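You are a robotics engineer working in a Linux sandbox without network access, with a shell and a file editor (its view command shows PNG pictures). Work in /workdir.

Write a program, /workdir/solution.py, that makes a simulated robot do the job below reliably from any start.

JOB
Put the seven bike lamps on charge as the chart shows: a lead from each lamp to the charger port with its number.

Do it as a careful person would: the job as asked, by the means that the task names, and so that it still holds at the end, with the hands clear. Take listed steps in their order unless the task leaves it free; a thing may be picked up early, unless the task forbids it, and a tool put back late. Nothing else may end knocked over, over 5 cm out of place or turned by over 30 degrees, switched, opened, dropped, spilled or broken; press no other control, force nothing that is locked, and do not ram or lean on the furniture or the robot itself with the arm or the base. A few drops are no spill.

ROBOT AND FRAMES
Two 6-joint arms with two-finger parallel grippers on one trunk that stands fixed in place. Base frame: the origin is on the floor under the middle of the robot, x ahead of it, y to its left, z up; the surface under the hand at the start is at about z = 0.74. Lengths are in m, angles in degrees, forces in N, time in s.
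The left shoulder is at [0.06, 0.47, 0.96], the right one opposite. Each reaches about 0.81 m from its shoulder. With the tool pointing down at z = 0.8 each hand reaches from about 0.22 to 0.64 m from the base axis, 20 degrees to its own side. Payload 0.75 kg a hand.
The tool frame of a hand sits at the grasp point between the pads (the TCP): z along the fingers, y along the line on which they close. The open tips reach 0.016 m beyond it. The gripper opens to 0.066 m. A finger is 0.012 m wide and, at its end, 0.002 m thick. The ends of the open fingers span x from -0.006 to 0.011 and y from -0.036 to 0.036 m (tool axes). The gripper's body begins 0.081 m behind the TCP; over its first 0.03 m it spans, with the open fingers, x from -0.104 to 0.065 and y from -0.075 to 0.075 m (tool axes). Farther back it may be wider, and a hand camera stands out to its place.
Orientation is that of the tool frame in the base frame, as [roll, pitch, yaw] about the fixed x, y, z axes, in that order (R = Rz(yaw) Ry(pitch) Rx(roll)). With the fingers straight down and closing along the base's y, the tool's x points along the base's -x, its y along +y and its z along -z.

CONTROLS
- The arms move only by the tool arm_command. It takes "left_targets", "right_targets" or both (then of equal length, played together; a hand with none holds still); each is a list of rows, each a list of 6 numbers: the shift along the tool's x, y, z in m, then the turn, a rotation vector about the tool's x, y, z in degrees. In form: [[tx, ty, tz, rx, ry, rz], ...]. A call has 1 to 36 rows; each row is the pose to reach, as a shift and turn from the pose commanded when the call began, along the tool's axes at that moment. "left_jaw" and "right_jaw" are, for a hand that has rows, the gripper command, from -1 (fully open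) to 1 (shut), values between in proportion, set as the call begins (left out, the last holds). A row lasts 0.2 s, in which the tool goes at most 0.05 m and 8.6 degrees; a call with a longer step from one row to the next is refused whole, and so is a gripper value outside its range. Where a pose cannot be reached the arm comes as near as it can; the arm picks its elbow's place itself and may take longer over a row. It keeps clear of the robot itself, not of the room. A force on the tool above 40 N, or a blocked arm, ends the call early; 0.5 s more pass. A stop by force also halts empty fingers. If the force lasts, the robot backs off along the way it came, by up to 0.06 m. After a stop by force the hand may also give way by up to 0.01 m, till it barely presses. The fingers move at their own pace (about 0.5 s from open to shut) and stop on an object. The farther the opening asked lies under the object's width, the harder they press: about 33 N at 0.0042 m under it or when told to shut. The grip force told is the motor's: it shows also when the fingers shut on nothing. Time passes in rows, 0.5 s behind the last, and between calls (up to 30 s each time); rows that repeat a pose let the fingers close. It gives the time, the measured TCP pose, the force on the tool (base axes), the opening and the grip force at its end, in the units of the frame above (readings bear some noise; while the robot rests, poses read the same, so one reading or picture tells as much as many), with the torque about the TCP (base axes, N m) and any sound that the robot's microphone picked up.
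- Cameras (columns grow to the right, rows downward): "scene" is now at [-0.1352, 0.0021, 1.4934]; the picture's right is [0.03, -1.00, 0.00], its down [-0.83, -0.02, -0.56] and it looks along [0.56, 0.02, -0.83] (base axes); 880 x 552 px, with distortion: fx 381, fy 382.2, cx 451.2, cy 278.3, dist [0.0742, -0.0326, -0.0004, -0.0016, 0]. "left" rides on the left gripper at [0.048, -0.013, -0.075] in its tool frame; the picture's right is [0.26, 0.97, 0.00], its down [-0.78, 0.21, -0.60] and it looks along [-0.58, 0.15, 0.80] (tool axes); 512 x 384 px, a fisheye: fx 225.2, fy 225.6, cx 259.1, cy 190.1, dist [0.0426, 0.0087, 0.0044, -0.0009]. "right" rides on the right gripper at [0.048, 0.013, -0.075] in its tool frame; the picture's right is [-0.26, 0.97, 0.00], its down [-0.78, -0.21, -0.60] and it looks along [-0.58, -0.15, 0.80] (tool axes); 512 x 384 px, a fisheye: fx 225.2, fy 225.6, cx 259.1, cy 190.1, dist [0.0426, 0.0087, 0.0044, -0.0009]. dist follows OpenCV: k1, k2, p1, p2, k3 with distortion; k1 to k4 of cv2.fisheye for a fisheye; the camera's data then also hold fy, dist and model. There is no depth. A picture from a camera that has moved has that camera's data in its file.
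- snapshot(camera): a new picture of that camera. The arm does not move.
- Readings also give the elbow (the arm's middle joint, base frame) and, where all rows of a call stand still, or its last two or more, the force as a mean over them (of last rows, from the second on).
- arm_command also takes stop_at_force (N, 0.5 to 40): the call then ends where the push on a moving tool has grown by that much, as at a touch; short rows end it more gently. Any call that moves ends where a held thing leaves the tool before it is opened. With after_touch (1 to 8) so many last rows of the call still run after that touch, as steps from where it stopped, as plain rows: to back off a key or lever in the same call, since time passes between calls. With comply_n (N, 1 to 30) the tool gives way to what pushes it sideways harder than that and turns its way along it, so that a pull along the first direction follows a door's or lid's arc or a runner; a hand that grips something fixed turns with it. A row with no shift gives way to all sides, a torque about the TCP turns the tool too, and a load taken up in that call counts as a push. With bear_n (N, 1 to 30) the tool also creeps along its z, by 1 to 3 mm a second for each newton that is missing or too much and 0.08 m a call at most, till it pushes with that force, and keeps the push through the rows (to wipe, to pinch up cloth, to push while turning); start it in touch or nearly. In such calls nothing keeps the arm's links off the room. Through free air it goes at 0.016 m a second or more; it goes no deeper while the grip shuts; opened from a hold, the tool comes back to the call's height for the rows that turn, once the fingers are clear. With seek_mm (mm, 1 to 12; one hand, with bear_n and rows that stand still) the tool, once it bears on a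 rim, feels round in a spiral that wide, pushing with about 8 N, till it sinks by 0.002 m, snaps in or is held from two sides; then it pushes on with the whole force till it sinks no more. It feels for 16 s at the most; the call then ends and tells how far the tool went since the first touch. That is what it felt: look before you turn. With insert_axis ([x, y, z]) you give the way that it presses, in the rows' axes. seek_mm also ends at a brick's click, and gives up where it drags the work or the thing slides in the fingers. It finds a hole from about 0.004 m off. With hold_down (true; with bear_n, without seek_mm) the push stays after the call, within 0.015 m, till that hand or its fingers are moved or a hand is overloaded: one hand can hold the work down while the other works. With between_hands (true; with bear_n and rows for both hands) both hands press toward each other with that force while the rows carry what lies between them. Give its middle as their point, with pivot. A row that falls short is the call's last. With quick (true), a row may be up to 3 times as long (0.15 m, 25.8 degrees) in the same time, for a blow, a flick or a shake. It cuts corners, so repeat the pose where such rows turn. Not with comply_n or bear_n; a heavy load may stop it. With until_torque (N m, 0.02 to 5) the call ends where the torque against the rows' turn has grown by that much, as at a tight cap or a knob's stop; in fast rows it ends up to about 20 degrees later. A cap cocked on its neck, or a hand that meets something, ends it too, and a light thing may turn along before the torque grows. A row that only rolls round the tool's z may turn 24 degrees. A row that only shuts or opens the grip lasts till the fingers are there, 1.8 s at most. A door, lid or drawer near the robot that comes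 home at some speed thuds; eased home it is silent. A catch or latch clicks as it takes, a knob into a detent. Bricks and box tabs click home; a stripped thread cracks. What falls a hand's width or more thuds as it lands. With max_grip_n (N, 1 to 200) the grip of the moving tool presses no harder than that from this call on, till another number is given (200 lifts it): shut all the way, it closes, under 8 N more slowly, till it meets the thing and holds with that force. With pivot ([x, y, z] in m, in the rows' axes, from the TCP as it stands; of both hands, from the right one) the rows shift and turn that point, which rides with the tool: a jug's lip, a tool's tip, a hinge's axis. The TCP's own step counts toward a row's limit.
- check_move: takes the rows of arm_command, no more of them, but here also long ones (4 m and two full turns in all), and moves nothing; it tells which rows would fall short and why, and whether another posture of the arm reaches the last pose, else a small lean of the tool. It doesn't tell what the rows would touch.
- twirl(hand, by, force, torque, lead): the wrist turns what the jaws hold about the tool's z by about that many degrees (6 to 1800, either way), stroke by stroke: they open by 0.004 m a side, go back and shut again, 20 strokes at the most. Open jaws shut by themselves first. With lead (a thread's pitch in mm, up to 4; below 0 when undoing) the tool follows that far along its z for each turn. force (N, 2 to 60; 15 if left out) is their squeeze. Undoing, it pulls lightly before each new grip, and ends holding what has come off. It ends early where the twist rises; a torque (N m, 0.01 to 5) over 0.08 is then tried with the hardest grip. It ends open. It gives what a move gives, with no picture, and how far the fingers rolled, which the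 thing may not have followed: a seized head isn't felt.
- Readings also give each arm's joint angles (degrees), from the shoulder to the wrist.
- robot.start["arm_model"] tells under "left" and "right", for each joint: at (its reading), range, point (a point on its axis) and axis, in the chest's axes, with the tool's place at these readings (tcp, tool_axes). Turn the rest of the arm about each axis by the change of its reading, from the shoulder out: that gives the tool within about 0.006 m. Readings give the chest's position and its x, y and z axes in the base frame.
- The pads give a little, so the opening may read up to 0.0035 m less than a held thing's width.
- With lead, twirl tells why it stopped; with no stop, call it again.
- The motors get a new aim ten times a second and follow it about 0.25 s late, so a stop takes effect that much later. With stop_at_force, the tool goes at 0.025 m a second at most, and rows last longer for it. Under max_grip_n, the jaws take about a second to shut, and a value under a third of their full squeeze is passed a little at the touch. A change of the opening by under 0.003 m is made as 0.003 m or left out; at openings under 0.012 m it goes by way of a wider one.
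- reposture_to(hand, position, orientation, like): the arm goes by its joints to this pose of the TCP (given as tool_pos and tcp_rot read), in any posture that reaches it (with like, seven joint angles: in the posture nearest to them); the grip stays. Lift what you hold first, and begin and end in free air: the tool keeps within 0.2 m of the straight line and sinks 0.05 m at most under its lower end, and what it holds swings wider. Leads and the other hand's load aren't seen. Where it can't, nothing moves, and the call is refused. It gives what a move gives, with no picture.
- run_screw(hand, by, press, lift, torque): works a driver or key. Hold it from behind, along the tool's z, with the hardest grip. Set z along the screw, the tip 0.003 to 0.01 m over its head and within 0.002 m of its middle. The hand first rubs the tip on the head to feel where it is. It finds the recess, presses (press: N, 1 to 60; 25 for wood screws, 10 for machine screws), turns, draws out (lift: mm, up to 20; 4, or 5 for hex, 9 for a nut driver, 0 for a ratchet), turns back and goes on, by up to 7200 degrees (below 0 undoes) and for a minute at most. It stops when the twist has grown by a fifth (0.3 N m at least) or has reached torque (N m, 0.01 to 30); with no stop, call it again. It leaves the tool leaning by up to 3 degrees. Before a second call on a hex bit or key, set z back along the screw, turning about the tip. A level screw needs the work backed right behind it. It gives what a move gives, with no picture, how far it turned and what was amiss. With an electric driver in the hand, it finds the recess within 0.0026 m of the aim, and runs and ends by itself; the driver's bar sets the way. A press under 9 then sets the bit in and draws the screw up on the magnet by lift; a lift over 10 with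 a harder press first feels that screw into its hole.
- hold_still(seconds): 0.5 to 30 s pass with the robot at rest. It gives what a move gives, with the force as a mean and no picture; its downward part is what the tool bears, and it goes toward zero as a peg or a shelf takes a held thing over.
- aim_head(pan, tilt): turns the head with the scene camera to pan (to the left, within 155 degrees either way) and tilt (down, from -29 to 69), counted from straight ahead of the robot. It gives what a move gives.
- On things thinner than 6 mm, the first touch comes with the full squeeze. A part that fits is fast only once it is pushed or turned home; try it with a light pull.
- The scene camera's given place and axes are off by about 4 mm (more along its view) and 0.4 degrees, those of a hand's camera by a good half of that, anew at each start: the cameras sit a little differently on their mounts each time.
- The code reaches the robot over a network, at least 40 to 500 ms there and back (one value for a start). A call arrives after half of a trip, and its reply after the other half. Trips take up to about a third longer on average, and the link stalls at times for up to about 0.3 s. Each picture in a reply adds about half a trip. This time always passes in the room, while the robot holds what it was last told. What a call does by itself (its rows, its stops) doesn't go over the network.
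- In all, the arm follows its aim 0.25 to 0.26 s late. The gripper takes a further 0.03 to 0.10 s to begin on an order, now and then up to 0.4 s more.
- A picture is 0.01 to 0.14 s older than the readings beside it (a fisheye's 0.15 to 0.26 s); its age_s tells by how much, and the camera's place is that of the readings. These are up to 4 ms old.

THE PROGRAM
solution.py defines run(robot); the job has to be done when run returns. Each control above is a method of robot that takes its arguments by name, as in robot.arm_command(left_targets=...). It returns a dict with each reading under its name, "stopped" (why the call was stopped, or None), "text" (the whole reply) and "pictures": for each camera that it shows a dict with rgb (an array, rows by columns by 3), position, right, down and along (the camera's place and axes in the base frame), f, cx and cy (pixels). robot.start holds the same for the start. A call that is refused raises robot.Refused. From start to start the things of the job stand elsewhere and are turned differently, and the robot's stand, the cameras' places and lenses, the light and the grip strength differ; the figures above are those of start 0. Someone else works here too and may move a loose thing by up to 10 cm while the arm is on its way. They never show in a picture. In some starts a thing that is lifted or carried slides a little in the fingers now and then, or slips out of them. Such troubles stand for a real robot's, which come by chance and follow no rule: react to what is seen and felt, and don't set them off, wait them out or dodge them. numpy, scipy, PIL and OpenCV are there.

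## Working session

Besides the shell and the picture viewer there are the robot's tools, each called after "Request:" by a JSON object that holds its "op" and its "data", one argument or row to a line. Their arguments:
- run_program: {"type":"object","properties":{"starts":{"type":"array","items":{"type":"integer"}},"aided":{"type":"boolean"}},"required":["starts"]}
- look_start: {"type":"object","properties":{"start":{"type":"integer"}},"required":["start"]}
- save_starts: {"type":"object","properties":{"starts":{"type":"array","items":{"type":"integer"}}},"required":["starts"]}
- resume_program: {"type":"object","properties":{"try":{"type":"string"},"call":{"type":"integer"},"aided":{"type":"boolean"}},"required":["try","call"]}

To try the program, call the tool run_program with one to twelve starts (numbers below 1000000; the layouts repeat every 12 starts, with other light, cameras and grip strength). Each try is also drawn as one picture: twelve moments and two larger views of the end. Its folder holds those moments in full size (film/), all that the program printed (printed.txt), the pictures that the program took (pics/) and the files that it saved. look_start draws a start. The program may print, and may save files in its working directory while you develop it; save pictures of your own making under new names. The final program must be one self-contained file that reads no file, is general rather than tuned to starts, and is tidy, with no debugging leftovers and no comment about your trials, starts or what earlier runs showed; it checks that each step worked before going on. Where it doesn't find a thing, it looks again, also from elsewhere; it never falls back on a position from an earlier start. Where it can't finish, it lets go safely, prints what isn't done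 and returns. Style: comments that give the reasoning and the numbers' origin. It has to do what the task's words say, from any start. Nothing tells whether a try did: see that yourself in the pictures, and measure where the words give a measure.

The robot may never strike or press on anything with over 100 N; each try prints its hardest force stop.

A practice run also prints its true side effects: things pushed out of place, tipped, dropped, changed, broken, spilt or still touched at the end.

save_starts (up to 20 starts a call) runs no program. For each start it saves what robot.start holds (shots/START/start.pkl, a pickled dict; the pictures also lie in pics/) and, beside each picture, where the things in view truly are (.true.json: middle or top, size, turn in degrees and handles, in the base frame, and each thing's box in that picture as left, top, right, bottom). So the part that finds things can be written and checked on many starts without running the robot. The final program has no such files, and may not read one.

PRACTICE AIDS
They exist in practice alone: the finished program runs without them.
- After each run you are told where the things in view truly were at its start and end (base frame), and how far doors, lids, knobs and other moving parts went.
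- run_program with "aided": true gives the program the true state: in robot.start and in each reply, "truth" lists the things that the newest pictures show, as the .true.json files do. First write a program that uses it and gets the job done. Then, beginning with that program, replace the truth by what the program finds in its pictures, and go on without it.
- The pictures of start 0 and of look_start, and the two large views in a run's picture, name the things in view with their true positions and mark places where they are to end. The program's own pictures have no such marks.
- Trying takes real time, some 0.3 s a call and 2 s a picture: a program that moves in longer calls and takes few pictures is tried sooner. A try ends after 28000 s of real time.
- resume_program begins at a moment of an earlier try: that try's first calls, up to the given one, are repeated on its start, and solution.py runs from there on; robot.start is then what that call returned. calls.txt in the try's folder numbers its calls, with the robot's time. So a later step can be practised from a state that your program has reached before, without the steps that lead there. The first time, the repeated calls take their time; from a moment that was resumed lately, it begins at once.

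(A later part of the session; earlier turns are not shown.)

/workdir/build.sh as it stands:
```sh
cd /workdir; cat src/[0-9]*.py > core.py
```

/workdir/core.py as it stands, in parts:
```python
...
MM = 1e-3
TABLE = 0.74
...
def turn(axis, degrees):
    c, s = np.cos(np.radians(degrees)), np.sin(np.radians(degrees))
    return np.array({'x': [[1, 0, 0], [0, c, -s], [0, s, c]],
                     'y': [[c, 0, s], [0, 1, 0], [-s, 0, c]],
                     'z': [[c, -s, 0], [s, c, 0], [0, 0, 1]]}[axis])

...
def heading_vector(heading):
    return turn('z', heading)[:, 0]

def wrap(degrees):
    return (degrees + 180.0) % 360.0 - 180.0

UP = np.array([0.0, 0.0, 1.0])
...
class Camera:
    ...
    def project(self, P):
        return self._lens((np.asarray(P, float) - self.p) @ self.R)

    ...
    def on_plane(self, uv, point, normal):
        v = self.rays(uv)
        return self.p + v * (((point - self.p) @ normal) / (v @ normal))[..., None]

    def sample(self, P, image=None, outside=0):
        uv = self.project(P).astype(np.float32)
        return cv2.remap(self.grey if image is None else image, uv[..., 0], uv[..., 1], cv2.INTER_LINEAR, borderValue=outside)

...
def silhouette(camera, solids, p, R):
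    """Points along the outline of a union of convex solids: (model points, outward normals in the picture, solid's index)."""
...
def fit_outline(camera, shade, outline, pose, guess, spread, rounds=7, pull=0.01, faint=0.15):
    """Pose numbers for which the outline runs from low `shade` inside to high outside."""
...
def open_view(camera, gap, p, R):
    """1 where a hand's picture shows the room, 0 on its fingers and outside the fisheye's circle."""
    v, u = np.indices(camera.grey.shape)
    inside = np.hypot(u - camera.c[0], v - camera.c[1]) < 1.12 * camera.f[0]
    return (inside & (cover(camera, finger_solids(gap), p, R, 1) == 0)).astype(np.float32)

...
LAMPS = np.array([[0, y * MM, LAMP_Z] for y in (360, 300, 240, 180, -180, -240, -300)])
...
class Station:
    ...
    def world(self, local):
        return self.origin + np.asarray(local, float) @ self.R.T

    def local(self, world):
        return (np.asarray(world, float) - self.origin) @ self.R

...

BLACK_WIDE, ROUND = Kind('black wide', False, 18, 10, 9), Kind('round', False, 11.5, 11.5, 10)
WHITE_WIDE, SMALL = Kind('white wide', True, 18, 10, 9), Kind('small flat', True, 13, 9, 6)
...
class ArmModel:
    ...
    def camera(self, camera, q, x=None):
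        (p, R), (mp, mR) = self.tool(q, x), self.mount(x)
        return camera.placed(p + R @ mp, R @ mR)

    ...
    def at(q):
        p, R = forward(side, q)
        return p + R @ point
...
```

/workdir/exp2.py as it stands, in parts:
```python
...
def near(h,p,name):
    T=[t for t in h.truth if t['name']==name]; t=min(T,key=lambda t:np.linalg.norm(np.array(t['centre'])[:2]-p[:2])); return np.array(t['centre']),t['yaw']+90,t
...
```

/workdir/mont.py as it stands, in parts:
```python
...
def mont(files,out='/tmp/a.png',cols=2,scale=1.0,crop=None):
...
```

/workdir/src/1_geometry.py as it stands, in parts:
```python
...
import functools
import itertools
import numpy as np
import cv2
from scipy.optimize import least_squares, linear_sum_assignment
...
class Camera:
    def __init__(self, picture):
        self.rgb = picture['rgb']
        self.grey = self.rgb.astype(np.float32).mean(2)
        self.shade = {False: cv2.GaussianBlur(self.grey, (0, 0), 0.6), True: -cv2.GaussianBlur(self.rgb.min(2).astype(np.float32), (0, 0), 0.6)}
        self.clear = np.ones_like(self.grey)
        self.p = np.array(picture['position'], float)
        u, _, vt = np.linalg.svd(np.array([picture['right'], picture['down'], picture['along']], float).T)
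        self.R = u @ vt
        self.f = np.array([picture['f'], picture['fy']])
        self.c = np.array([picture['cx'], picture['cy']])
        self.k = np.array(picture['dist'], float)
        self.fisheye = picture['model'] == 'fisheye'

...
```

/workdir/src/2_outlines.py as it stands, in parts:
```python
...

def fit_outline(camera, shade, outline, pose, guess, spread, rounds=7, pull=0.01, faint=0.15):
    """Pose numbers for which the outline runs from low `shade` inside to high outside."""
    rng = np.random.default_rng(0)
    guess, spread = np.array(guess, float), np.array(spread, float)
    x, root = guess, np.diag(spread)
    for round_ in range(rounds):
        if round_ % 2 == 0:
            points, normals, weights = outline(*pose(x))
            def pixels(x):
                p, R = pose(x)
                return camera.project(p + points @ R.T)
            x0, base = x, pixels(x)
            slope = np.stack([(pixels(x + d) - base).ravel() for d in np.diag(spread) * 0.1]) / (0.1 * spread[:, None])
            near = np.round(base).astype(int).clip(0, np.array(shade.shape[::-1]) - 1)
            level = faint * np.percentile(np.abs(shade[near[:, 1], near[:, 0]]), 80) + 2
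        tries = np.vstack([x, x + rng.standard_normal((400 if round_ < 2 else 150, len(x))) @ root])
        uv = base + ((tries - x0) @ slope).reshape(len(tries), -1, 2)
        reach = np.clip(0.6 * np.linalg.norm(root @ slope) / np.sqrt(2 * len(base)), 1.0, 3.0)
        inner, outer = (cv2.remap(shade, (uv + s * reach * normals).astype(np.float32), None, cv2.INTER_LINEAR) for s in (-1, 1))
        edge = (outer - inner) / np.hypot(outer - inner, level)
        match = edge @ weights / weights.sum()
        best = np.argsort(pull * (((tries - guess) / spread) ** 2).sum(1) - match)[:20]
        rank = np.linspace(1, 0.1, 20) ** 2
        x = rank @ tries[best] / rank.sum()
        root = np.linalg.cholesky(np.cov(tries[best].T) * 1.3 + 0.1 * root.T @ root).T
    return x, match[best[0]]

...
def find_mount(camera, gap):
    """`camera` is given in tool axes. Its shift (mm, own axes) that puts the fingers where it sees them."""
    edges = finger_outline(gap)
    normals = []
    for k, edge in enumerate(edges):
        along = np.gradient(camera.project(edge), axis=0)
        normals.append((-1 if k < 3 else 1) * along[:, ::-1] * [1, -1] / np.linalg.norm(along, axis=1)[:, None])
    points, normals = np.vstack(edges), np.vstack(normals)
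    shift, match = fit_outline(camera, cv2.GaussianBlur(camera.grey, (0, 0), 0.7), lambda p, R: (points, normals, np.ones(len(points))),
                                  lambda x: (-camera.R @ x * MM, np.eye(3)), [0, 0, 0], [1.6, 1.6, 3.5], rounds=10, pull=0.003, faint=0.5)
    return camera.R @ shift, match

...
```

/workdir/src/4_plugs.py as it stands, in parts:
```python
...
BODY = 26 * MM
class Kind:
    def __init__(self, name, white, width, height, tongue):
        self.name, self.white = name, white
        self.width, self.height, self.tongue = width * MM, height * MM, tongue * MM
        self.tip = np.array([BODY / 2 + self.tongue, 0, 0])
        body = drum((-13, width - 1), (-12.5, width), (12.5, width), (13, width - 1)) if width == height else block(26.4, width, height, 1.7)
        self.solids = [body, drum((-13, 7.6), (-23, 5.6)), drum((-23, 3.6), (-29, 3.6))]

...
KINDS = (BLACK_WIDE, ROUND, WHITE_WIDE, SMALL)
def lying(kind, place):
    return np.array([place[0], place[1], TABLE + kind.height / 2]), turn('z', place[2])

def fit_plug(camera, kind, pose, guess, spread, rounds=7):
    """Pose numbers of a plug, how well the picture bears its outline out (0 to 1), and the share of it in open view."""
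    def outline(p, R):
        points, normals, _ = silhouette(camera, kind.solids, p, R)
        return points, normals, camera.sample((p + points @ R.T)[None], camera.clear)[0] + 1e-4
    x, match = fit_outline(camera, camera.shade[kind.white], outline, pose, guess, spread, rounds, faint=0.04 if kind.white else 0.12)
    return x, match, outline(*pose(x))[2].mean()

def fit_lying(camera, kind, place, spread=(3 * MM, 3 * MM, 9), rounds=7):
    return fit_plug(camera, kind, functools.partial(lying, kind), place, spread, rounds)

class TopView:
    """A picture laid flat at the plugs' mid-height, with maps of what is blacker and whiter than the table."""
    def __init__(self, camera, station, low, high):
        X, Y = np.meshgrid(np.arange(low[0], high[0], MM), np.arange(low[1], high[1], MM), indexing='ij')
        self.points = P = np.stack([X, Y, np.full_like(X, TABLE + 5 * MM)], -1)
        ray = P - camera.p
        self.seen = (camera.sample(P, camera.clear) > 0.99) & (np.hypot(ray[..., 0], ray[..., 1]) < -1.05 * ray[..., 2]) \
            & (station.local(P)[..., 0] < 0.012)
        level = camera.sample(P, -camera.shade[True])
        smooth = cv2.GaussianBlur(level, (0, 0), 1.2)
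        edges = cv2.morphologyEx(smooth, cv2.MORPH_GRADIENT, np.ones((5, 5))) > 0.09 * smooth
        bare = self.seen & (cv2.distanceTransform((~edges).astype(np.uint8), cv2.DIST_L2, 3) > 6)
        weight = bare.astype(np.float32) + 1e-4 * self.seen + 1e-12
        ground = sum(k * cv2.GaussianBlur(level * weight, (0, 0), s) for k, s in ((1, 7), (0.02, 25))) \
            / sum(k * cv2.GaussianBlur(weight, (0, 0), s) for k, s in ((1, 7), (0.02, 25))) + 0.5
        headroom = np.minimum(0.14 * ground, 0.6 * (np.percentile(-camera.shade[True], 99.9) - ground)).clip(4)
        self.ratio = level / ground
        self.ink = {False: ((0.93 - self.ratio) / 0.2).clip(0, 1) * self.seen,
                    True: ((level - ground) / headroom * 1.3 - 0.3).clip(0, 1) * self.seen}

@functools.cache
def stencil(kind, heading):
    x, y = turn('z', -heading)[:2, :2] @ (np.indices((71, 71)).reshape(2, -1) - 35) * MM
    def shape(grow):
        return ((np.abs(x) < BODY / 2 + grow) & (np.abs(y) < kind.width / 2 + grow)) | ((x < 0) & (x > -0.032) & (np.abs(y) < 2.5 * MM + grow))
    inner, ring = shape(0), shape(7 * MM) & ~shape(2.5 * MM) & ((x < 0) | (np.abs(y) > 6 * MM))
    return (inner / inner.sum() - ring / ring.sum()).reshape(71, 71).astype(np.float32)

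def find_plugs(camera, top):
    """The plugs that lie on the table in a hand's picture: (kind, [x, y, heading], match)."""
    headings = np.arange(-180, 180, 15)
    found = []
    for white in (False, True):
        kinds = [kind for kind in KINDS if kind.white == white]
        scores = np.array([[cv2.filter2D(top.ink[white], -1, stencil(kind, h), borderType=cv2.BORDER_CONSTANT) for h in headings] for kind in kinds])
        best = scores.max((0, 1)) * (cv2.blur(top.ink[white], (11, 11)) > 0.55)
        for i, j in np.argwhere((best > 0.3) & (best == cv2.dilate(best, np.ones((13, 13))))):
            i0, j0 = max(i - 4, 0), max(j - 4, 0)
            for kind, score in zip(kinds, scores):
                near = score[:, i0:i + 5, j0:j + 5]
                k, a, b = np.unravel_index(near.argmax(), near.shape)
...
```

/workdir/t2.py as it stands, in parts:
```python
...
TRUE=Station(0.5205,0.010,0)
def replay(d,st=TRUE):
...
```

```bash
cd /workdir && python - <<'E'
s=open('src/4_plugs.py').read()
a=s.index('def fit_plug')
s=s[:a]+'''def fit_plug(camera, kind, pose, guess, spread, rounds=7):
    """Pose numbers of a plug, and how well the picture bears its outline out (0 to 1)."""
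    def outline(p, R):
        points, normals, _ = silhouette(camera, kind.solids, p, R)
        return points, normals, camera.sample((p + points @ R.T)[None], camera.clear)[0] + 1e-4
    return fit_outline(camera, camera.shade[kind.white], outline, pose, guess, spread, rounds, faint=kind.faint)

def fit_lying(camera, kind, place, spread=(3 * MM, 3 * MM, 9), rounds=7):
    return fit_plug(camera, kind, functools.partial(lying, kind), place, spread, rounds)

def credit(camera, kind, place):
    """How sure it is that such a plug lies there (0 to 1)."""
    p, R = lying(kind, place)
    points, normals, solid = silhouette(camera, kind.solids, p, R)
    uv, shade = camera.project(p + points @ R.T), camera.shade[kind.white]
    inner, outer = (cv2.remap(shade, (uv + s * normals)[None].astype(np.float32), None, cv2.INTER_LINEAR)[0] for s in (-1.1, 1.1))
    edge = (outer - inner) / np.hypot(outer - inner, kind.faint * np.percentile(np.abs(outer), 80) + 2)
    ends = np.abs(np.diff(camera.project(p + np.outer([0, MM], R[:, 0])), axis=0))[0]
    facing = normals @ np.diff(camera.project(p + np.outer([0, MM], R[:, 0])), axis=0)[0] / np.linalg.norm(ends)
    body, left = solid == 0, points[:, 1] > 0
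    parts = [body & (facing > 0.7), body & (facing < -0.7), body & (np.abs(facing) < 0.7) & left, body & (np.abs(facing) < 0.7) & ~left, ~body]
    means = np.array([edge[part].mean() for part in parts if part.sum() > 1])
    around = p + np.array([[x, y, 0] for x in (-0.029, 0, 0.024) for y in (-0.008, 0.008)]) @ R.T
    rgb = np.median(camera.sample((p + np.outer(np.arange(-10, 11, 4) * MM, R[:, 0]))[None], camera.rgb)[0], axis=0)
    if camera.sample(around[None], camera.clear).min() < 0.5 or np.ptp(rgb) > 0.25 * rgb.max() + 12:
        return 0.0
    return 0.65 * means.mean() + 0.35 * means.min()

@functools.cache
def stencil(kind, heading):
    x, y = turn('z', -heading)[:2, :2] @ (np.indices((45, 45)).reshape(2, -1) - 22) * MM
    def box(grow):
        return (np.abs(x) < BODY / 2 + grow) & (np.abs(y) < kind.width / 2 + grow)
    inner, ring = box(-MM), box(6 * MM) & ~box(2 * MM) & (np.abs(y) > 4 * MM)
    return (inner / inner.sum() - ring / ring.sum()).reshape(45, 45).astype(np.float32)

def find_plugs(camera, station, kinds=KINDS):
    """The plugs that lie on the table in a hand's picture: (kind, [x, y, heading], credit)."""
    span = 1.1 * (camera.p[2] - TABLE)
    X, Y = np.meshgrid(np.arange(camera.p[0] - span, camera.p[0] + span, MM), np.arange(camera.p[1] - span, camera.p[1] + span, MM), indexing='ij')
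    P = np.stack([X, Y, np.full_like(X, TABLE + 5 * MM)], -1)
    seen = cv2.erode(camera.sample(P, camera.clear), np.ones((21, 21))) > 0.99
    seen &= (np.hypot(X - camera.p[0], Y - camera.p[1]) < span) & (station.local(P)[..., 0] < 0)
    if not seen.any():
        return []
    rows, columns = np.nonzero(seen)
    box = np.s_[max(rows.min() - 22, 0):rows.max() + 22, max(columns.min() - 22, 0):columns.max() + 22]
    P, seen = P[box], seen[box]
    level = np.log(camera.sample(P, camera.grey) + 20)
    headings = np.arange(0, 180, 15)
    found = []
    for kind in kinds:
        ink = cv2.morphologyEx(level if kind.white else -level, cv2.MORPH_OPEN, cv2.getStructuringElement(cv2.MORPH_ELLIPSE, (7, 7)))
        scores = np.array([cv2.filter2D(ink, -1, stencil(kind, h)) for h in headings])
        best = scores.max(0) * seen
        for i, j in np.argwhere((best > (0.03 if kind.white else 0.07)) & (best == cv2.dilate(best, np.ones((13, 13))))):
            for heading in headings[scores[:, i, j].argmax()] + np.array([0, 180]):
                place, match = fit_lying(camera, kind, [*P[i, j, :2], heading], (3 * MM, 3 * MM, 10), 4)
                if match > 0.55:
                    place, match = fit_lying(camera, kind, place, (2 * MM, 2 * MM, 5), 6)
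                    found.append((kind, np.r_[place[:2], wrap(place[2])], credit(camera, kind, place)))
    return distinct([one for one in found if one[2] > 0.5])

def distinct(found):
    kept = []
    for one in sorted(found, key=lambda one: -one[2]):
        if all(np.linalg.norm(one[1][:2] - other[1][:2]) > 11 * MM for other in kept):
            kept.append(one)
    return kept

'''
s=s.replace("        self.name, self.white = name, white\n","        self.name, self.white = name, white\n        self.faint = 0.05 if white else 0.15\n")
open('src/4_plugs.py','w').write(s)
E
sh build.sh
cat > /tmp/v9.py <<'E'
import sys; sys.path.insert(0,'/workdir')
from t2 import *
import time
tp=[];err=[];T=0;N=0;fp=[];ims=[]
def show(cam,c,txt,f=None):
    X,Y=np.meshgrid(np.arange(.04,-.04,-.0005),np.arange(.04,-.04,-.0005),indexing='ij'); P=np.stack([c[0]+X,c[1]+Y,X*0+.745],-1); im=cam.sample(P,cam.rgb)
    if f:
        p,R=lying(f[0],f[1]); pts=silhouette(cam,f[0].solids,p,R)[0]; q=cam.on_plane(cam.project(p+pts@R.T),P[0,0],UP)
        for a in q: 
            i,j=int((c[0]+.04-a[0])/.0005),int((c[1]+.04-a[1])/.0005)
            if 0<=i<160 and 0<=j<160: im[i,j]=(255,0,0)
    cv2.putText(im,txt,(2,12),0,.42,(0,0,255)); ims.append(im)
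for s in range(24,32):
    out,R=replay('runs/010_start%d'%s)
    for i in (24,26,28,63):
        o=out[i]; cam=o['cam']; cam.clear=open_view(cam,o['gap'],*o['tool'])
        t=time.time(); found=find_plugs(cam,TRUE); T+=time.time()-t; N+=1
        used=set()
        for t in o['truth']:
            if 'plug' not in t['name'] or t['centre'][2]>0.75: continue
            c=np.array(t['centre']); d=heading_vector(t['yaw']+90)
            m=[k for k,f in enumerate(found) if np.linalg.norm(f[1][:2]-c[:2])<0.008]
            vis=cam.sample((c+np.array([[x,y,0] for x in(-.03,0,.025) for y in (-.011,.011)])@turn('z',t['yaw']+90).T)[None],cam.clear).min()>.9 and np.linalg.norm((c-cam.p)[:2])<1.05*(cam.p[2]-TABLE)
            if m:
                k,pl,mm=found[m[0]]; used.add(m[0]); ok=t['name'].split()[0] in k.name and abs(wrap(pl[2]-t['yaw']-90))<15
                if not ok: show(cam,c,'%d/%d WRONG %.2f'%(s,i,mm),found[m[0]])
                else:
                    tp.append(mm); err.append(np.r_[(pl[:2]-c[:2])*1000,wrap(pl[2]-t['yaw']-90)])
                    if mm<.75: show(cam,c,'%d/%d low %.2f'%(s,i,mm),found[m[0]])
            elif vis: show(cam,c,'%d/%d MISS'%(s,i))
        for k,f in enumerate(found):
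            if k not in used and not (f[0].white and f[1][1]<0.05 and f[2]>.8):
                fp.append(f[2])
                if f[2]>.65: show(cam,f[1],'%d/%d extra %.2f'%(s,i,f[2]),f)
print(len(tp),np.percentile(tp,[0,2,10,50])*100,np.mean(err,0),np.std(err,0),T/N,len(fp),np.sort(fp)[-12:]*100)
mont(ims[:60],cols=10)
E
python /tmp/v9.py
```

```text
174 [66.2 70.7 83.5 90.2] [1.2 0.  0. ] [0.7 0.7 1.1] 2.790334664285183 64 [60.3 60.5 60.5 60.7 62.7 63.3 65.5 70.3 70.5 72.1 80.  82.5]
```

View /tmp/a.png

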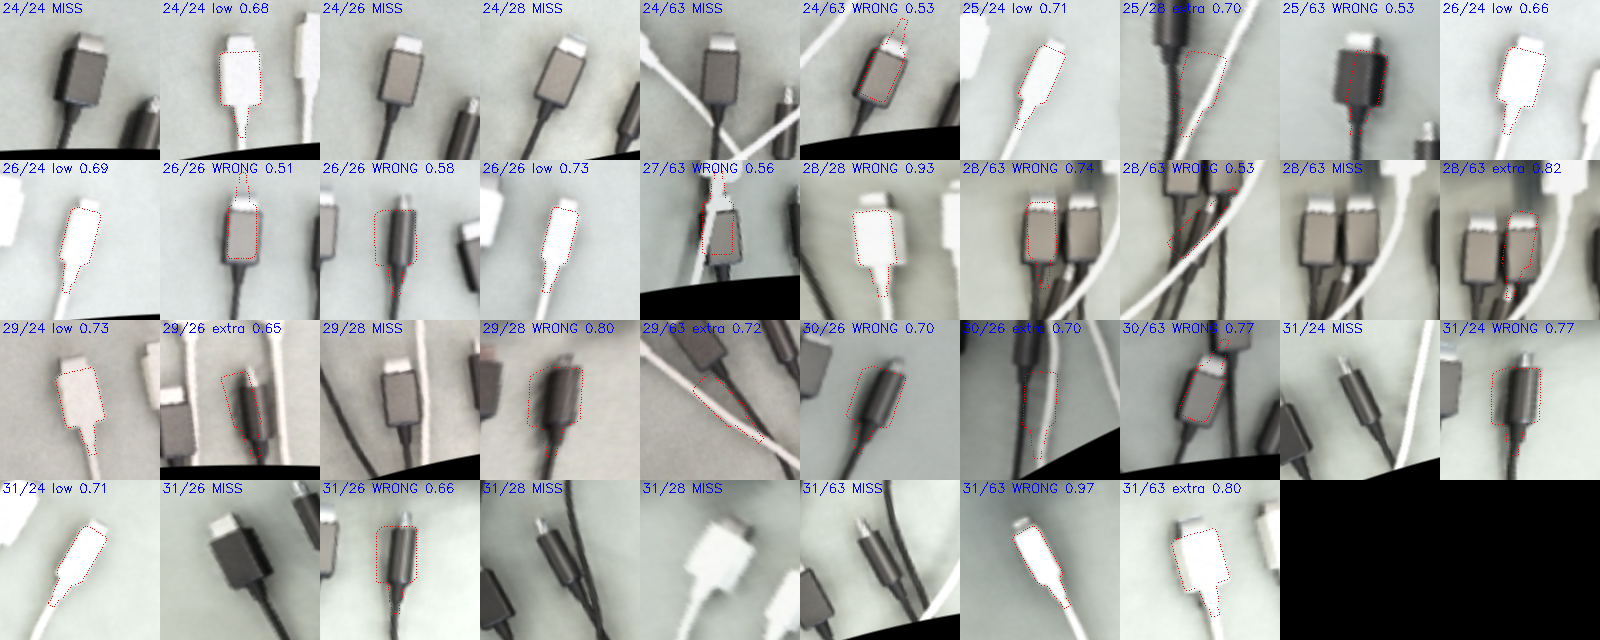

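```bash
cd /workdir && python - <<'E'
s=open('src/4_plugs.py').read()
a=s.index('@functools.cache\ndef stencil'); b=s.index('def distinct')
s=s[:a]+'''class TopView:
    """A hand's picture laid flat at the plugs' mid-height, on a grid in the base's x and y."""
    STEP, MARGIN = 1.25 * MM, 28

    def __init__(self, camera, station):
        self.camera, span = camera, 1.1 * (camera.p[2] - TABLE)
        run = np.arange(-span - 0.12, span + 0.12, self.STEP)
        X, Y = np.meshgrid(camera.p[0] + run, camera.p[1] + run, indexing='ij')
        self.points = np.stack([X, Y, np.full_like(X, TABLE + 5 * MM)], -1)
        self.clear = camera.sample(self.points, camera.clear) > 0.99
        self.seen = (cv2.erode(self.clear.astype(np.uint8), np.ones((17, 17))) > 0) \\
            & (np.hypot(X - camera.p[0], Y - camera.p[1]) < span) & (station.local(self.points)[..., 0] < 0)

    def project(self, P):
        ray = P - self.camera.p
        return ((self.camera.p - self.points[0, 0])[:2] + ray[:, :2] * (self.points[0, 0, 2] - self.camera.p[2]) / ray[:, 2:]) / self.STEP

    def slopes(self, white):
        level = cv2.GaussianBlur(self.camera.sample(self.points, self.camera.shade[white]), (0, 0), 0.7)
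        slope = np.stack(np.gradient(level), -1) * 2.2 * self.clear[..., None]
        return slope / np.hypot(np.linalg.norm(slope, axis=2), faintness(self.camera, white, cv2.blur(np.abs(level), (41, 41))))[..., None]

    def search(self, kind, slopes, tile=64):
        """For each cell the best agreement of the slopes with the plug's outline, and the heading that gives it."""
        best, heading, m = np.zeros(self.seen.shape, np.float32), np.zeros(self.seen.shape), self.MARGIN
        rows, columns = np.nonzero(self.seen)
        for i, j in itertools.product(range(rows.min(), rows.max(), tile), range(columns.min(), columns.max(), tile)):
            box = np.s_[i:i + tile, j:j + tile]
            if not self.seen[box].any():
                continue
            middle = np.array([i, j]) + tile // 2
            for h in range(-180, 180, 10):
                p, R = lying(kind, [*self.points[tuple(middle)][:2], h])
                points, normals, _ = silhouette(self, kind.solids, p, R)
                stencil = np.zeros((2 * m + 1, 2 * m + 1, 2), np.float32)
                np.add.at(stencil, tuple(np.round(self.project(p + points @ R.T) - middle + m).astype(int).clip(0, 2 * m).T), normals / len(points))
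                score = cv2.matchTemplate(slopes[i - m:i + tile + m, j - m:j + tile + m], stencil, cv2.TM_CCORR)
                heading[box] = np.where(score > best[box], h, heading[box])
                best[box] = np.maximum(score, best[box])
        return best * self.seen, heading

def find_plugs(camera, station, kinds=KINDS):
    """The plugs that lie on the table in a hand's picture: (kind, [x, y, heading], credit)."""
    top, found = TopView(camera, station), []
    for kind in kinds if top.seen.any() else ():
        best, heading = top.search(kind, top.slopes(kind.white))
        for i, j in np.argwhere((best > 0.45) & (best == cv2.dilate(best, np.ones((9, 9))))):
            place, _ = fit_lying(camera, kind, [*top.points[i, j, :2], heading[i, j]], (MM, MM, 4), 4)
            found.append((kind, np.r_[place[:2], wrap(place[2])], credit(camera, kind, place)))
    return distinct([one for one in found if one[2] > 0.45])

'''+s[b:]
s=s.replace("        self.faint = 0.05 if white else 0.15\n","")
s=s.replace("def fit_plug(",'''def faintness(camera, white, ground):
    """The step in brightness under which an edge counts for little: a shadow's slope, or noise."""
    return np.clip(0.4 * (camera.brightest - ground), 3, 0.09 * ground + 3) if white else 0.22 * ground + 2

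def fit_plug(''')
s=s.replace("rounds, faint=kind.faint)","rounds, faint=functools.partial(faintness, camera, kind.white))")
s=s.replace("kind.faint * np.percentile(np.abs(outer), 80) + 2)","faintness(camera, kind.white, np.median(np.abs(outer))))")
open('src/4_plugs.py','w').write(s)
s=open('src/2_outlines.py').read()
s=s.replace("rounds=7, pull=0.01, faint=0.15)","rounds, faint, pull=0.01)")
s=s.replace("""            near = np.round(base).astype(int).clip(0, np.array(shade.shape[::-1]) - 1)
            level = faint * np.percentile(np.abs(shade[near[:, 1], near[:, 0]]), 80) + 2
""","""            near = np.round(base + 4 * normals).astype(int).clip(0, np.array(shade.shape[::-1]) - 1)
            level = faint(np.percentile(np.abs(shade[near[:, 1], near[:, 0]]), 65))
""").replace("pull=0.003, faint=0.5)","faint=lambda ground: 0.35 * ground + 2, pull=0.003)")
open('src/2_outlines.py','w').write(s)
s=open('src/1_geometry.py').read()
s=s.replace("        self.clear = np.ones_like","        self.brightest = np.percentile(-self.shade[True], 99.9)\n        self.clear = np.ones_like")
open('src/1_geometry.py','w').write(s)
E
sh build.sh; python /tmp/v9.py
```

```text
191 [63.5 65.7 76.4 86.1] [ 1.2  0.  -0. ] [0.6 0.7 1.6] 6.66919756680727 63 [58.8 59.2 59.9 60.3 60.7 61.  66.7 71.7 72.7 74.8 77.6 79.5]
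```

View /tmp/a.png

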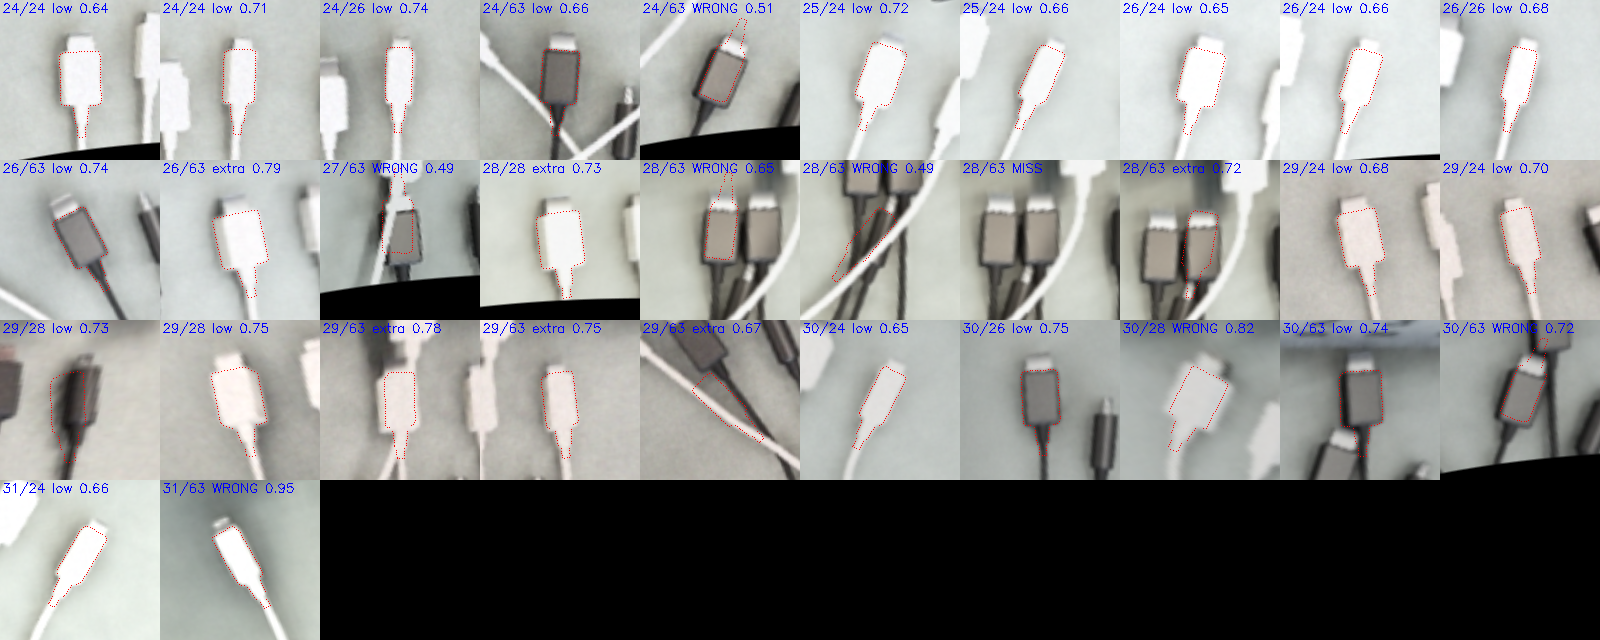

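```bash
cd /workdir && python - <<'E'
s=open('src/4_plugs.py').read()
a=s.index('def credit'); b=s.index('def distinct')
s=s[:a]+'''def credit(camera, kind, place):
    """How sure it is that such a plug lies there (0 to 1)."""
    p, R = lying(kind, place)
    def look(local, image):
        return camera.sample((p + np.array(local, float) * MM @ R.T)[None], image)[0]
    rgb = np.median(look([(x, 0, 3) for x in range(-10, 11, 4)], camera.rgb), axis=0)
    around = [(30 * np.cos(a), 24 * np.sin(a), -5) for a in np.arange(0, 6.2, 0.2)]
    table = np.median(look(around, camera.grey)[look(around, camera.clear) > 0.5].tolist() or [0])
    hidden = look([(x, y, 0) for x in (-29, 0, 22) for y in (-7, 7)], camera.clear).min() < 0.5
    if hidden or np.ptp(rgb) > 0.25 * rgb.max() + 12 or (rgb.mean() > table) != kind.white:
        return 0.0
    points, normals, solid = silhouette(camera, kind.solids, p, R)
    uv, shade = camera.project(p + points @ R.T), camera.shade[kind.white]
    def level(at):
        return cv2.remap(shade, at[None].astype(np.float32), None, cv2.INTER_LINEAR)[0]
    nose = np.diff(camera.project(p + np.outer([0, kind.tongue + 2 * MM], R[:, 0])), axis=0)[0]
    facing, body, left = normals @ nose / np.linalg.norm(nose), solid == 0, points[:, 1] > 0
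    inner, outer = np.minimum(level(uv - 0.4 * normals), level(uv - 1.2 * normals)), level(uv + 1.2 * normals)
    outer = np.where(facing > 0.7, np.maximum(outer, level(uv + nose)), outer)
    edge = (outer - inner) / np.hypot(outer - inner, faintness(camera, kind.white, table))
    sides = body & (np.abs(facing) < 0.7)
    means = np.array([edge[part].mean() for part in (body & (facing > 0.7), body & (facing < -0.7), sides & left, sides & ~left, ~body) if part.sum() > 1])
    return 0.65 * means.mean() + 0.35 * means.min()

class TopView:
    """A hand's picture laid flat at the plugs' mid-height, on a grid in the base's x and y."""
    STEP, MARGIN, TILE = 1.4 * MM, 23, 50

    def __init__(self, camera, station):
        self.camera, span = camera, 1.1 * (camera.p[2] - TABLE)
        run = np.arange(-span - 0.11, span + 0.11, self.STEP)
        X, Y = np.meshgrid(camera.p[0] + run, camera.p[1] + run, indexing='ij')
        self.points = np.stack([X, Y, np.full_like(X, TABLE + 5 * MM)], -1)
        self.clear = camera.sample(self.points, camera.clear) > 0.99
        self.seen = (cv2.erode(self.clear.astype(np.uint8), np.ones((15, 15))) > 0) \\
            & (np.hypot(X - camera.p[0], Y - camera.p[1]) < span) & (station.local(self.points)[..., 0] < 0)

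    def slopes(self, white):
        level = cv2.GaussianBlur(self.camera.sample(self.points, self.camera.shade[white]), (0, 0), 0.6)
        slope = np.stack(np.gradient(level), -1) * 2.2 * self.clear[..., None]
        return slope / np.hypot(np.linalg.norm(slope, axis=2), faintness(self.camera, white, cv2.blur(np.abs(level), (41, 41))))[..., None]

    def search(self, kind):
        """For each cell the best agreement of the slopes with the plug's outline, and the heading that gives it."""
        best, heading = np.zeros(self.seen.shape, np.float32), np.zeros(self.seen.shape)
        slopes, m, tile = self.slopes(kind.white), self.MARGIN, self.TILE
        from_above = types.SimpleNamespace(project=lambda P: P[:, :2] / MM)
        points, normals, solid = silhouette(from_above, kind.solids, np.zeros(3), np.eye(3))
        wall = np.where(solid == 0, kind.wall, 0)[:, None]
        rows, columns = np.nonzero(self.seen)
        for i, j in itertools.product(range(rows.min(), rows.max(), tile), range(columns.min(), columns.max(), tile)):
            box = np.s_[i:i + tile, j:j + tile]
            ray = self.points[i + tile // 2, j + tile // 2] - self.camera.p
            for h in range(-180, 180, 10) if self.seen[box].any() else ():
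                R, slant = turn('z', h)[:2, :2], -ray[:2] / ray[2]
                at = points[:, :2] @ R.T + np.sign(normals @ R.T @ slant)[:, None] * wall * slant
                stencil = np.zeros((2 * m + 1, 2 * m + 1, 2), np.float32)
                np.add.at(stencil, tuple(np.round(at / self.STEP + m).astype(int).T), normals @ R.T / len(points))
                score = cv2.matchTemplate(slopes[i - m:i + tile + m, j - m:j + tile + m], stencil, cv2.TM_CCORR)
                heading[box] = np.where(score > best[box], h, heading[box])
                best[box] = np.maximum(score, best[box])
        return best * self.seen, heading

def find_plugs(camera, station, kinds=KINDS):
    """The plugs that lie on the table in a hand's picture: (kind, [x, y, heading], credit)."""
    top, found = TopView(camera, station), []
    for kind in kinds if top.seen.any() else ():
        best, heading = top.search(kind)
        for i, j in np.argwhere((best > 0.4) & (best == cv2.dilate(best, np.ones((11, 11))))):
            place = [*top.points[i, j, :2], heading[i, j]]
            if credit(camera, kind, place) > 0.25:
                place, _ = fit_lying(camera, kind, place, (MM, MM, 4), 4)
                found.append((kind, np.r_[place[:2], wrap(place[2])], credit(camera, kind, place)))
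    return distinct([one for one in found if one[2] > 0.5])

'''+s[b:]
s=s.replace("key=lambda one: -one[2])","key=lambda one: -one[2] - 8 * one[0].width)")
s=s.replace("        self.tip = ","        self.wall = (2 if width == height else height / 2 - 1) * MM\n        self.tip = ")
open('src/4_plugs.py','w').write(s)
s=open('src/1_geometry.py').read()
s=s.replace("import itertools\n","import itertools\nimport types\n")
open('src/1_geometry.py','w').write(s)
E
sh build.sh; sed -i 's/f\[2\]>.8):/f[2]>.7 and abs(f[1][2])<35):/' /tmp/v9.py; python /tmp/v9.py
```

```text
190 [62.7 72.5 78.1 84.9] [ 1.2  0.  -0. ] [0.7 0.6 1.6] 4.52327398955822 54 [58.3 58.8 59.  59.5 59.6 62.  62.9 63.6 67.2 70.5 72.1 72.7]
```

View /tmp/a.png

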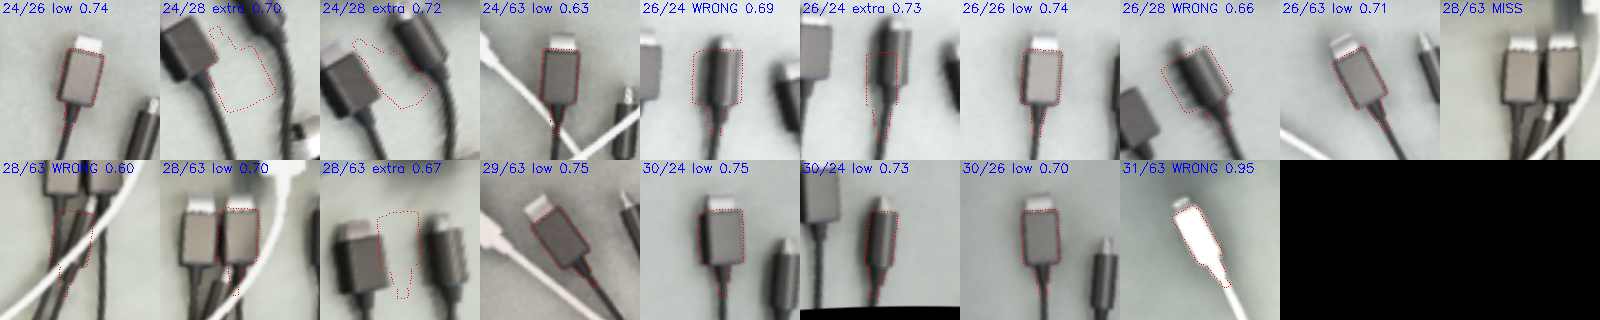

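```bash
cd /workdir && python - <<'E'
s=open('src/4_plugs.py').read()
s=s.replace("table = np.median(look(around, camera.grey)[look(around, camera.clear) > 0.5].tolist() or [0])","table = np.percentile(look(around, camera.grey)[look(around, camera.clear) > 0.5].tolist() or [0], 70)")
s=s.replace("(rgb.mean() > table) != kind.white","(rgb.mean() > table + 2) != kind.white")
s=s.replace("else 0.22 * ground + 2","else 0.18 * ground + 2")
open('src/4_plugs.py','w').write(s)
E
sh build.sh
cat > /tmp/v11.py <<'E'
import sys; sys.path.insert(0,'/workdir')
from t2 import *
import cProfile,pstats
out,R=replay('runs/010_start26'); o=out[26]; cam=o['cam']; cam.clear=open_view(cam,o['gap'],*o['tool'])
cProfile.run('find_plugs(cam,TRUE)','/tmp/p'); pstats.Stats('/tmp/p').sort_stats('cumtime').print_stats(14)
E
python /tmp/v11.py | tail -20 | cut -c1-150; python /tmp/v9.py
```

```text
   Ordered by: cumulative time
   List reduced from 224 to 14 due to restriction <14>

   ncalls  tottime  percall  cumtime  percall filename:lineno(function)
        1    0.000    0.000    3.984    3.984 {built-in method builtins.exec}
        1    0.001    0.001    3.984    3.984 <string>:1(<module>)
        1    0.003    0.003    3.983    3.983 /workdir/core.py:379(find_plugs)
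        4    0.135    0.034    3.550    0.888 /workdir/core.py:358(search)
     3024    3.165    0.001    3.165    0.001 {matchTemplate}
       45    0.000    0.000    0.251    0.006 /workdir/core.py:313(fit_lying)
       45    0.001    0.000    0.251    0.006 /workdir/core.py:306(fit_plug)
       45    0.061    0.001    0.250    0.006 /workdir/core.py:141(fit_outline)
        4    0.018    0.004    0.152    0.038 /workdir/core.py:353(slopes)
      591    0.004    0.000    0.140    0.000 /workdir/core.py:113(sample)
     1681    0.030    0.000    0.139    0.000 /workdir/core.py:90(project)
      124    0.016    0.000    0.137    0.001 /workdir/core.py:316(credit)
      186    0.054    0.000    0.129    0.001 /workdir/core.py:118(silhouette)
     1681    0.108    0.000    0.108    0.000 /workdir/core.py:76(_lens)


190 [69.5 77.5 82.3 87.3] [ 1.2  0.  -0. ] [0.7 0.6 1.6] 4.9906632006168365 59 [60.6 60.9 61.4 61.5 62.  62.2 62.7 62.9 65.5 67.9 75.6 77.2]
```

```bash
cd /workdir && python - <<'E'
s=open('src/4_plugs.py').read()
a=s.index("        points, normals, solid = silhouette(from_above"); b=s.index("        return best * self.seen, heading")
s=s[:a]+'''        points, normals, solid = (column[::2] for column in silhouette(from_above, kind.solids, np.zeros(3), np.eye(3)))
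        wall = np.where(solid == 0, kind.wall, 0)[:, None]
        compass = np.array([heading_vector(10 * k)[:2] for k in range(36)], np.float32)
        facing = (normals @ compass.T).argmax(1)
        rows, columns = np.nonzero(self.seen)
        for i, j in itertools.product(range(rows.min(), rows.max(), tile), range(columns.min(), columns.max(), tile)):
            box = np.s_[i:i + tile, j:j + tile]
            if not self.seen[box].any():
                continue
            ray = self.points[i + tile // 2, j + tile // 2] - self.camera.p
            slant = -ray[:2] / ray[2]
            along = np.tensordot(compass, slopes[i - m:i + tile + m, j - m:j + tile + m], (1, 2))
            windows = np.lib.stride_tricks.sliding_window_view(along, (tile, tile), (1, 2))
            scores = []
            for k in range(36):
                out = (facing + k) % 36
                at = points[:, :2] @ turn('z', 10 * k)[:2, :2].T + np.sign(compass[out] @ slant)[:, None] * wall * slant
                scores.append(windows[(out, *np.round(at / self.STEP + m).astype(int).T)].mean(0))
            best[box], heading[box] = np.max(scores, 0), 10 * np.argmax(scores, 0)
'''+s[b:]
open('src/4_plugs.py','w').write(s)
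E
sh build.sh; python /tmp/v9.py
```

```text
190 [65.5 77.5 82.3 87.4] [ 1.2  0.  -0.1] [0.7 0.6 1.6] 0.9944303780794144 60 [61.4 61.5 61.5 61.6 62.  62.2 62.8 62.9 63.9 65.5 72.7 75.6]
```

View /tmp/a.png

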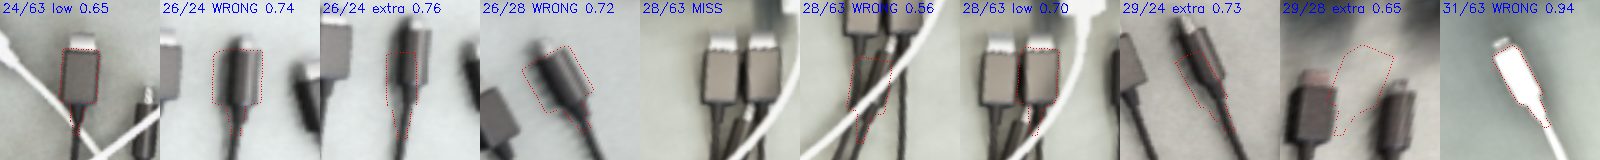

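```bash
cd /workdir && sed -i "s/Kind('round', False, 11.5, 11.5, 10)/Kind('round', False, 11.8, 11.8, 10)/; s/    return 0.65 \* means.mean() + 0.35 \* means.min()/    slant = np.linalg.norm((p - camera.p)[:2]) \/ (camera.p[2] - p[2])\n    return 0.65 * means.mean() + 0.35 * means.min() - 0.3 * max(slant - 0.75, 0)/" src/4_plugs.py && sh build.sh
cat > /tmp/v12.py <<'E'
import sys; sys.path.insert(0,'/workdir')
from t2 import *
out,R=replay('runs/010_start26'); ims=[]
for i in (5,9,11,13,18,22,24,26,28):
    o=out[i]; cam=o['cam']; cam.clear=open_view(cam,o['gap'],*o['tool']); rgb=(cam.rgb*(0.5+0.5*cam.clear[...,None])).astype(np.uint8)
    row=[]
    for L in LAMPS:
        X,Y=np.meshgrid(np.arange(.075,-.005,-.0005),np.arange(.02,-.02,-.0005),indexing='ij')
        row.append(cam.sample(TRUE.world(np.stack([X,Y+L[1],X*0+.066],-1)),rgb))
    Z,Y=np.meshgrid(np.arange(.09,.01,-.0005),np.arange(.115,-.115,-.0005),indexing='ij')
    row.append(cam.sample(TRUE.world(np.stack([Y*0,Y,Z],-1)),rgb))
    ims.append(np.hstack([r[:160] for r in row]))
mont(ims,cols=1)
E
python /tmp/v12.py
```

```text
(no output)
```

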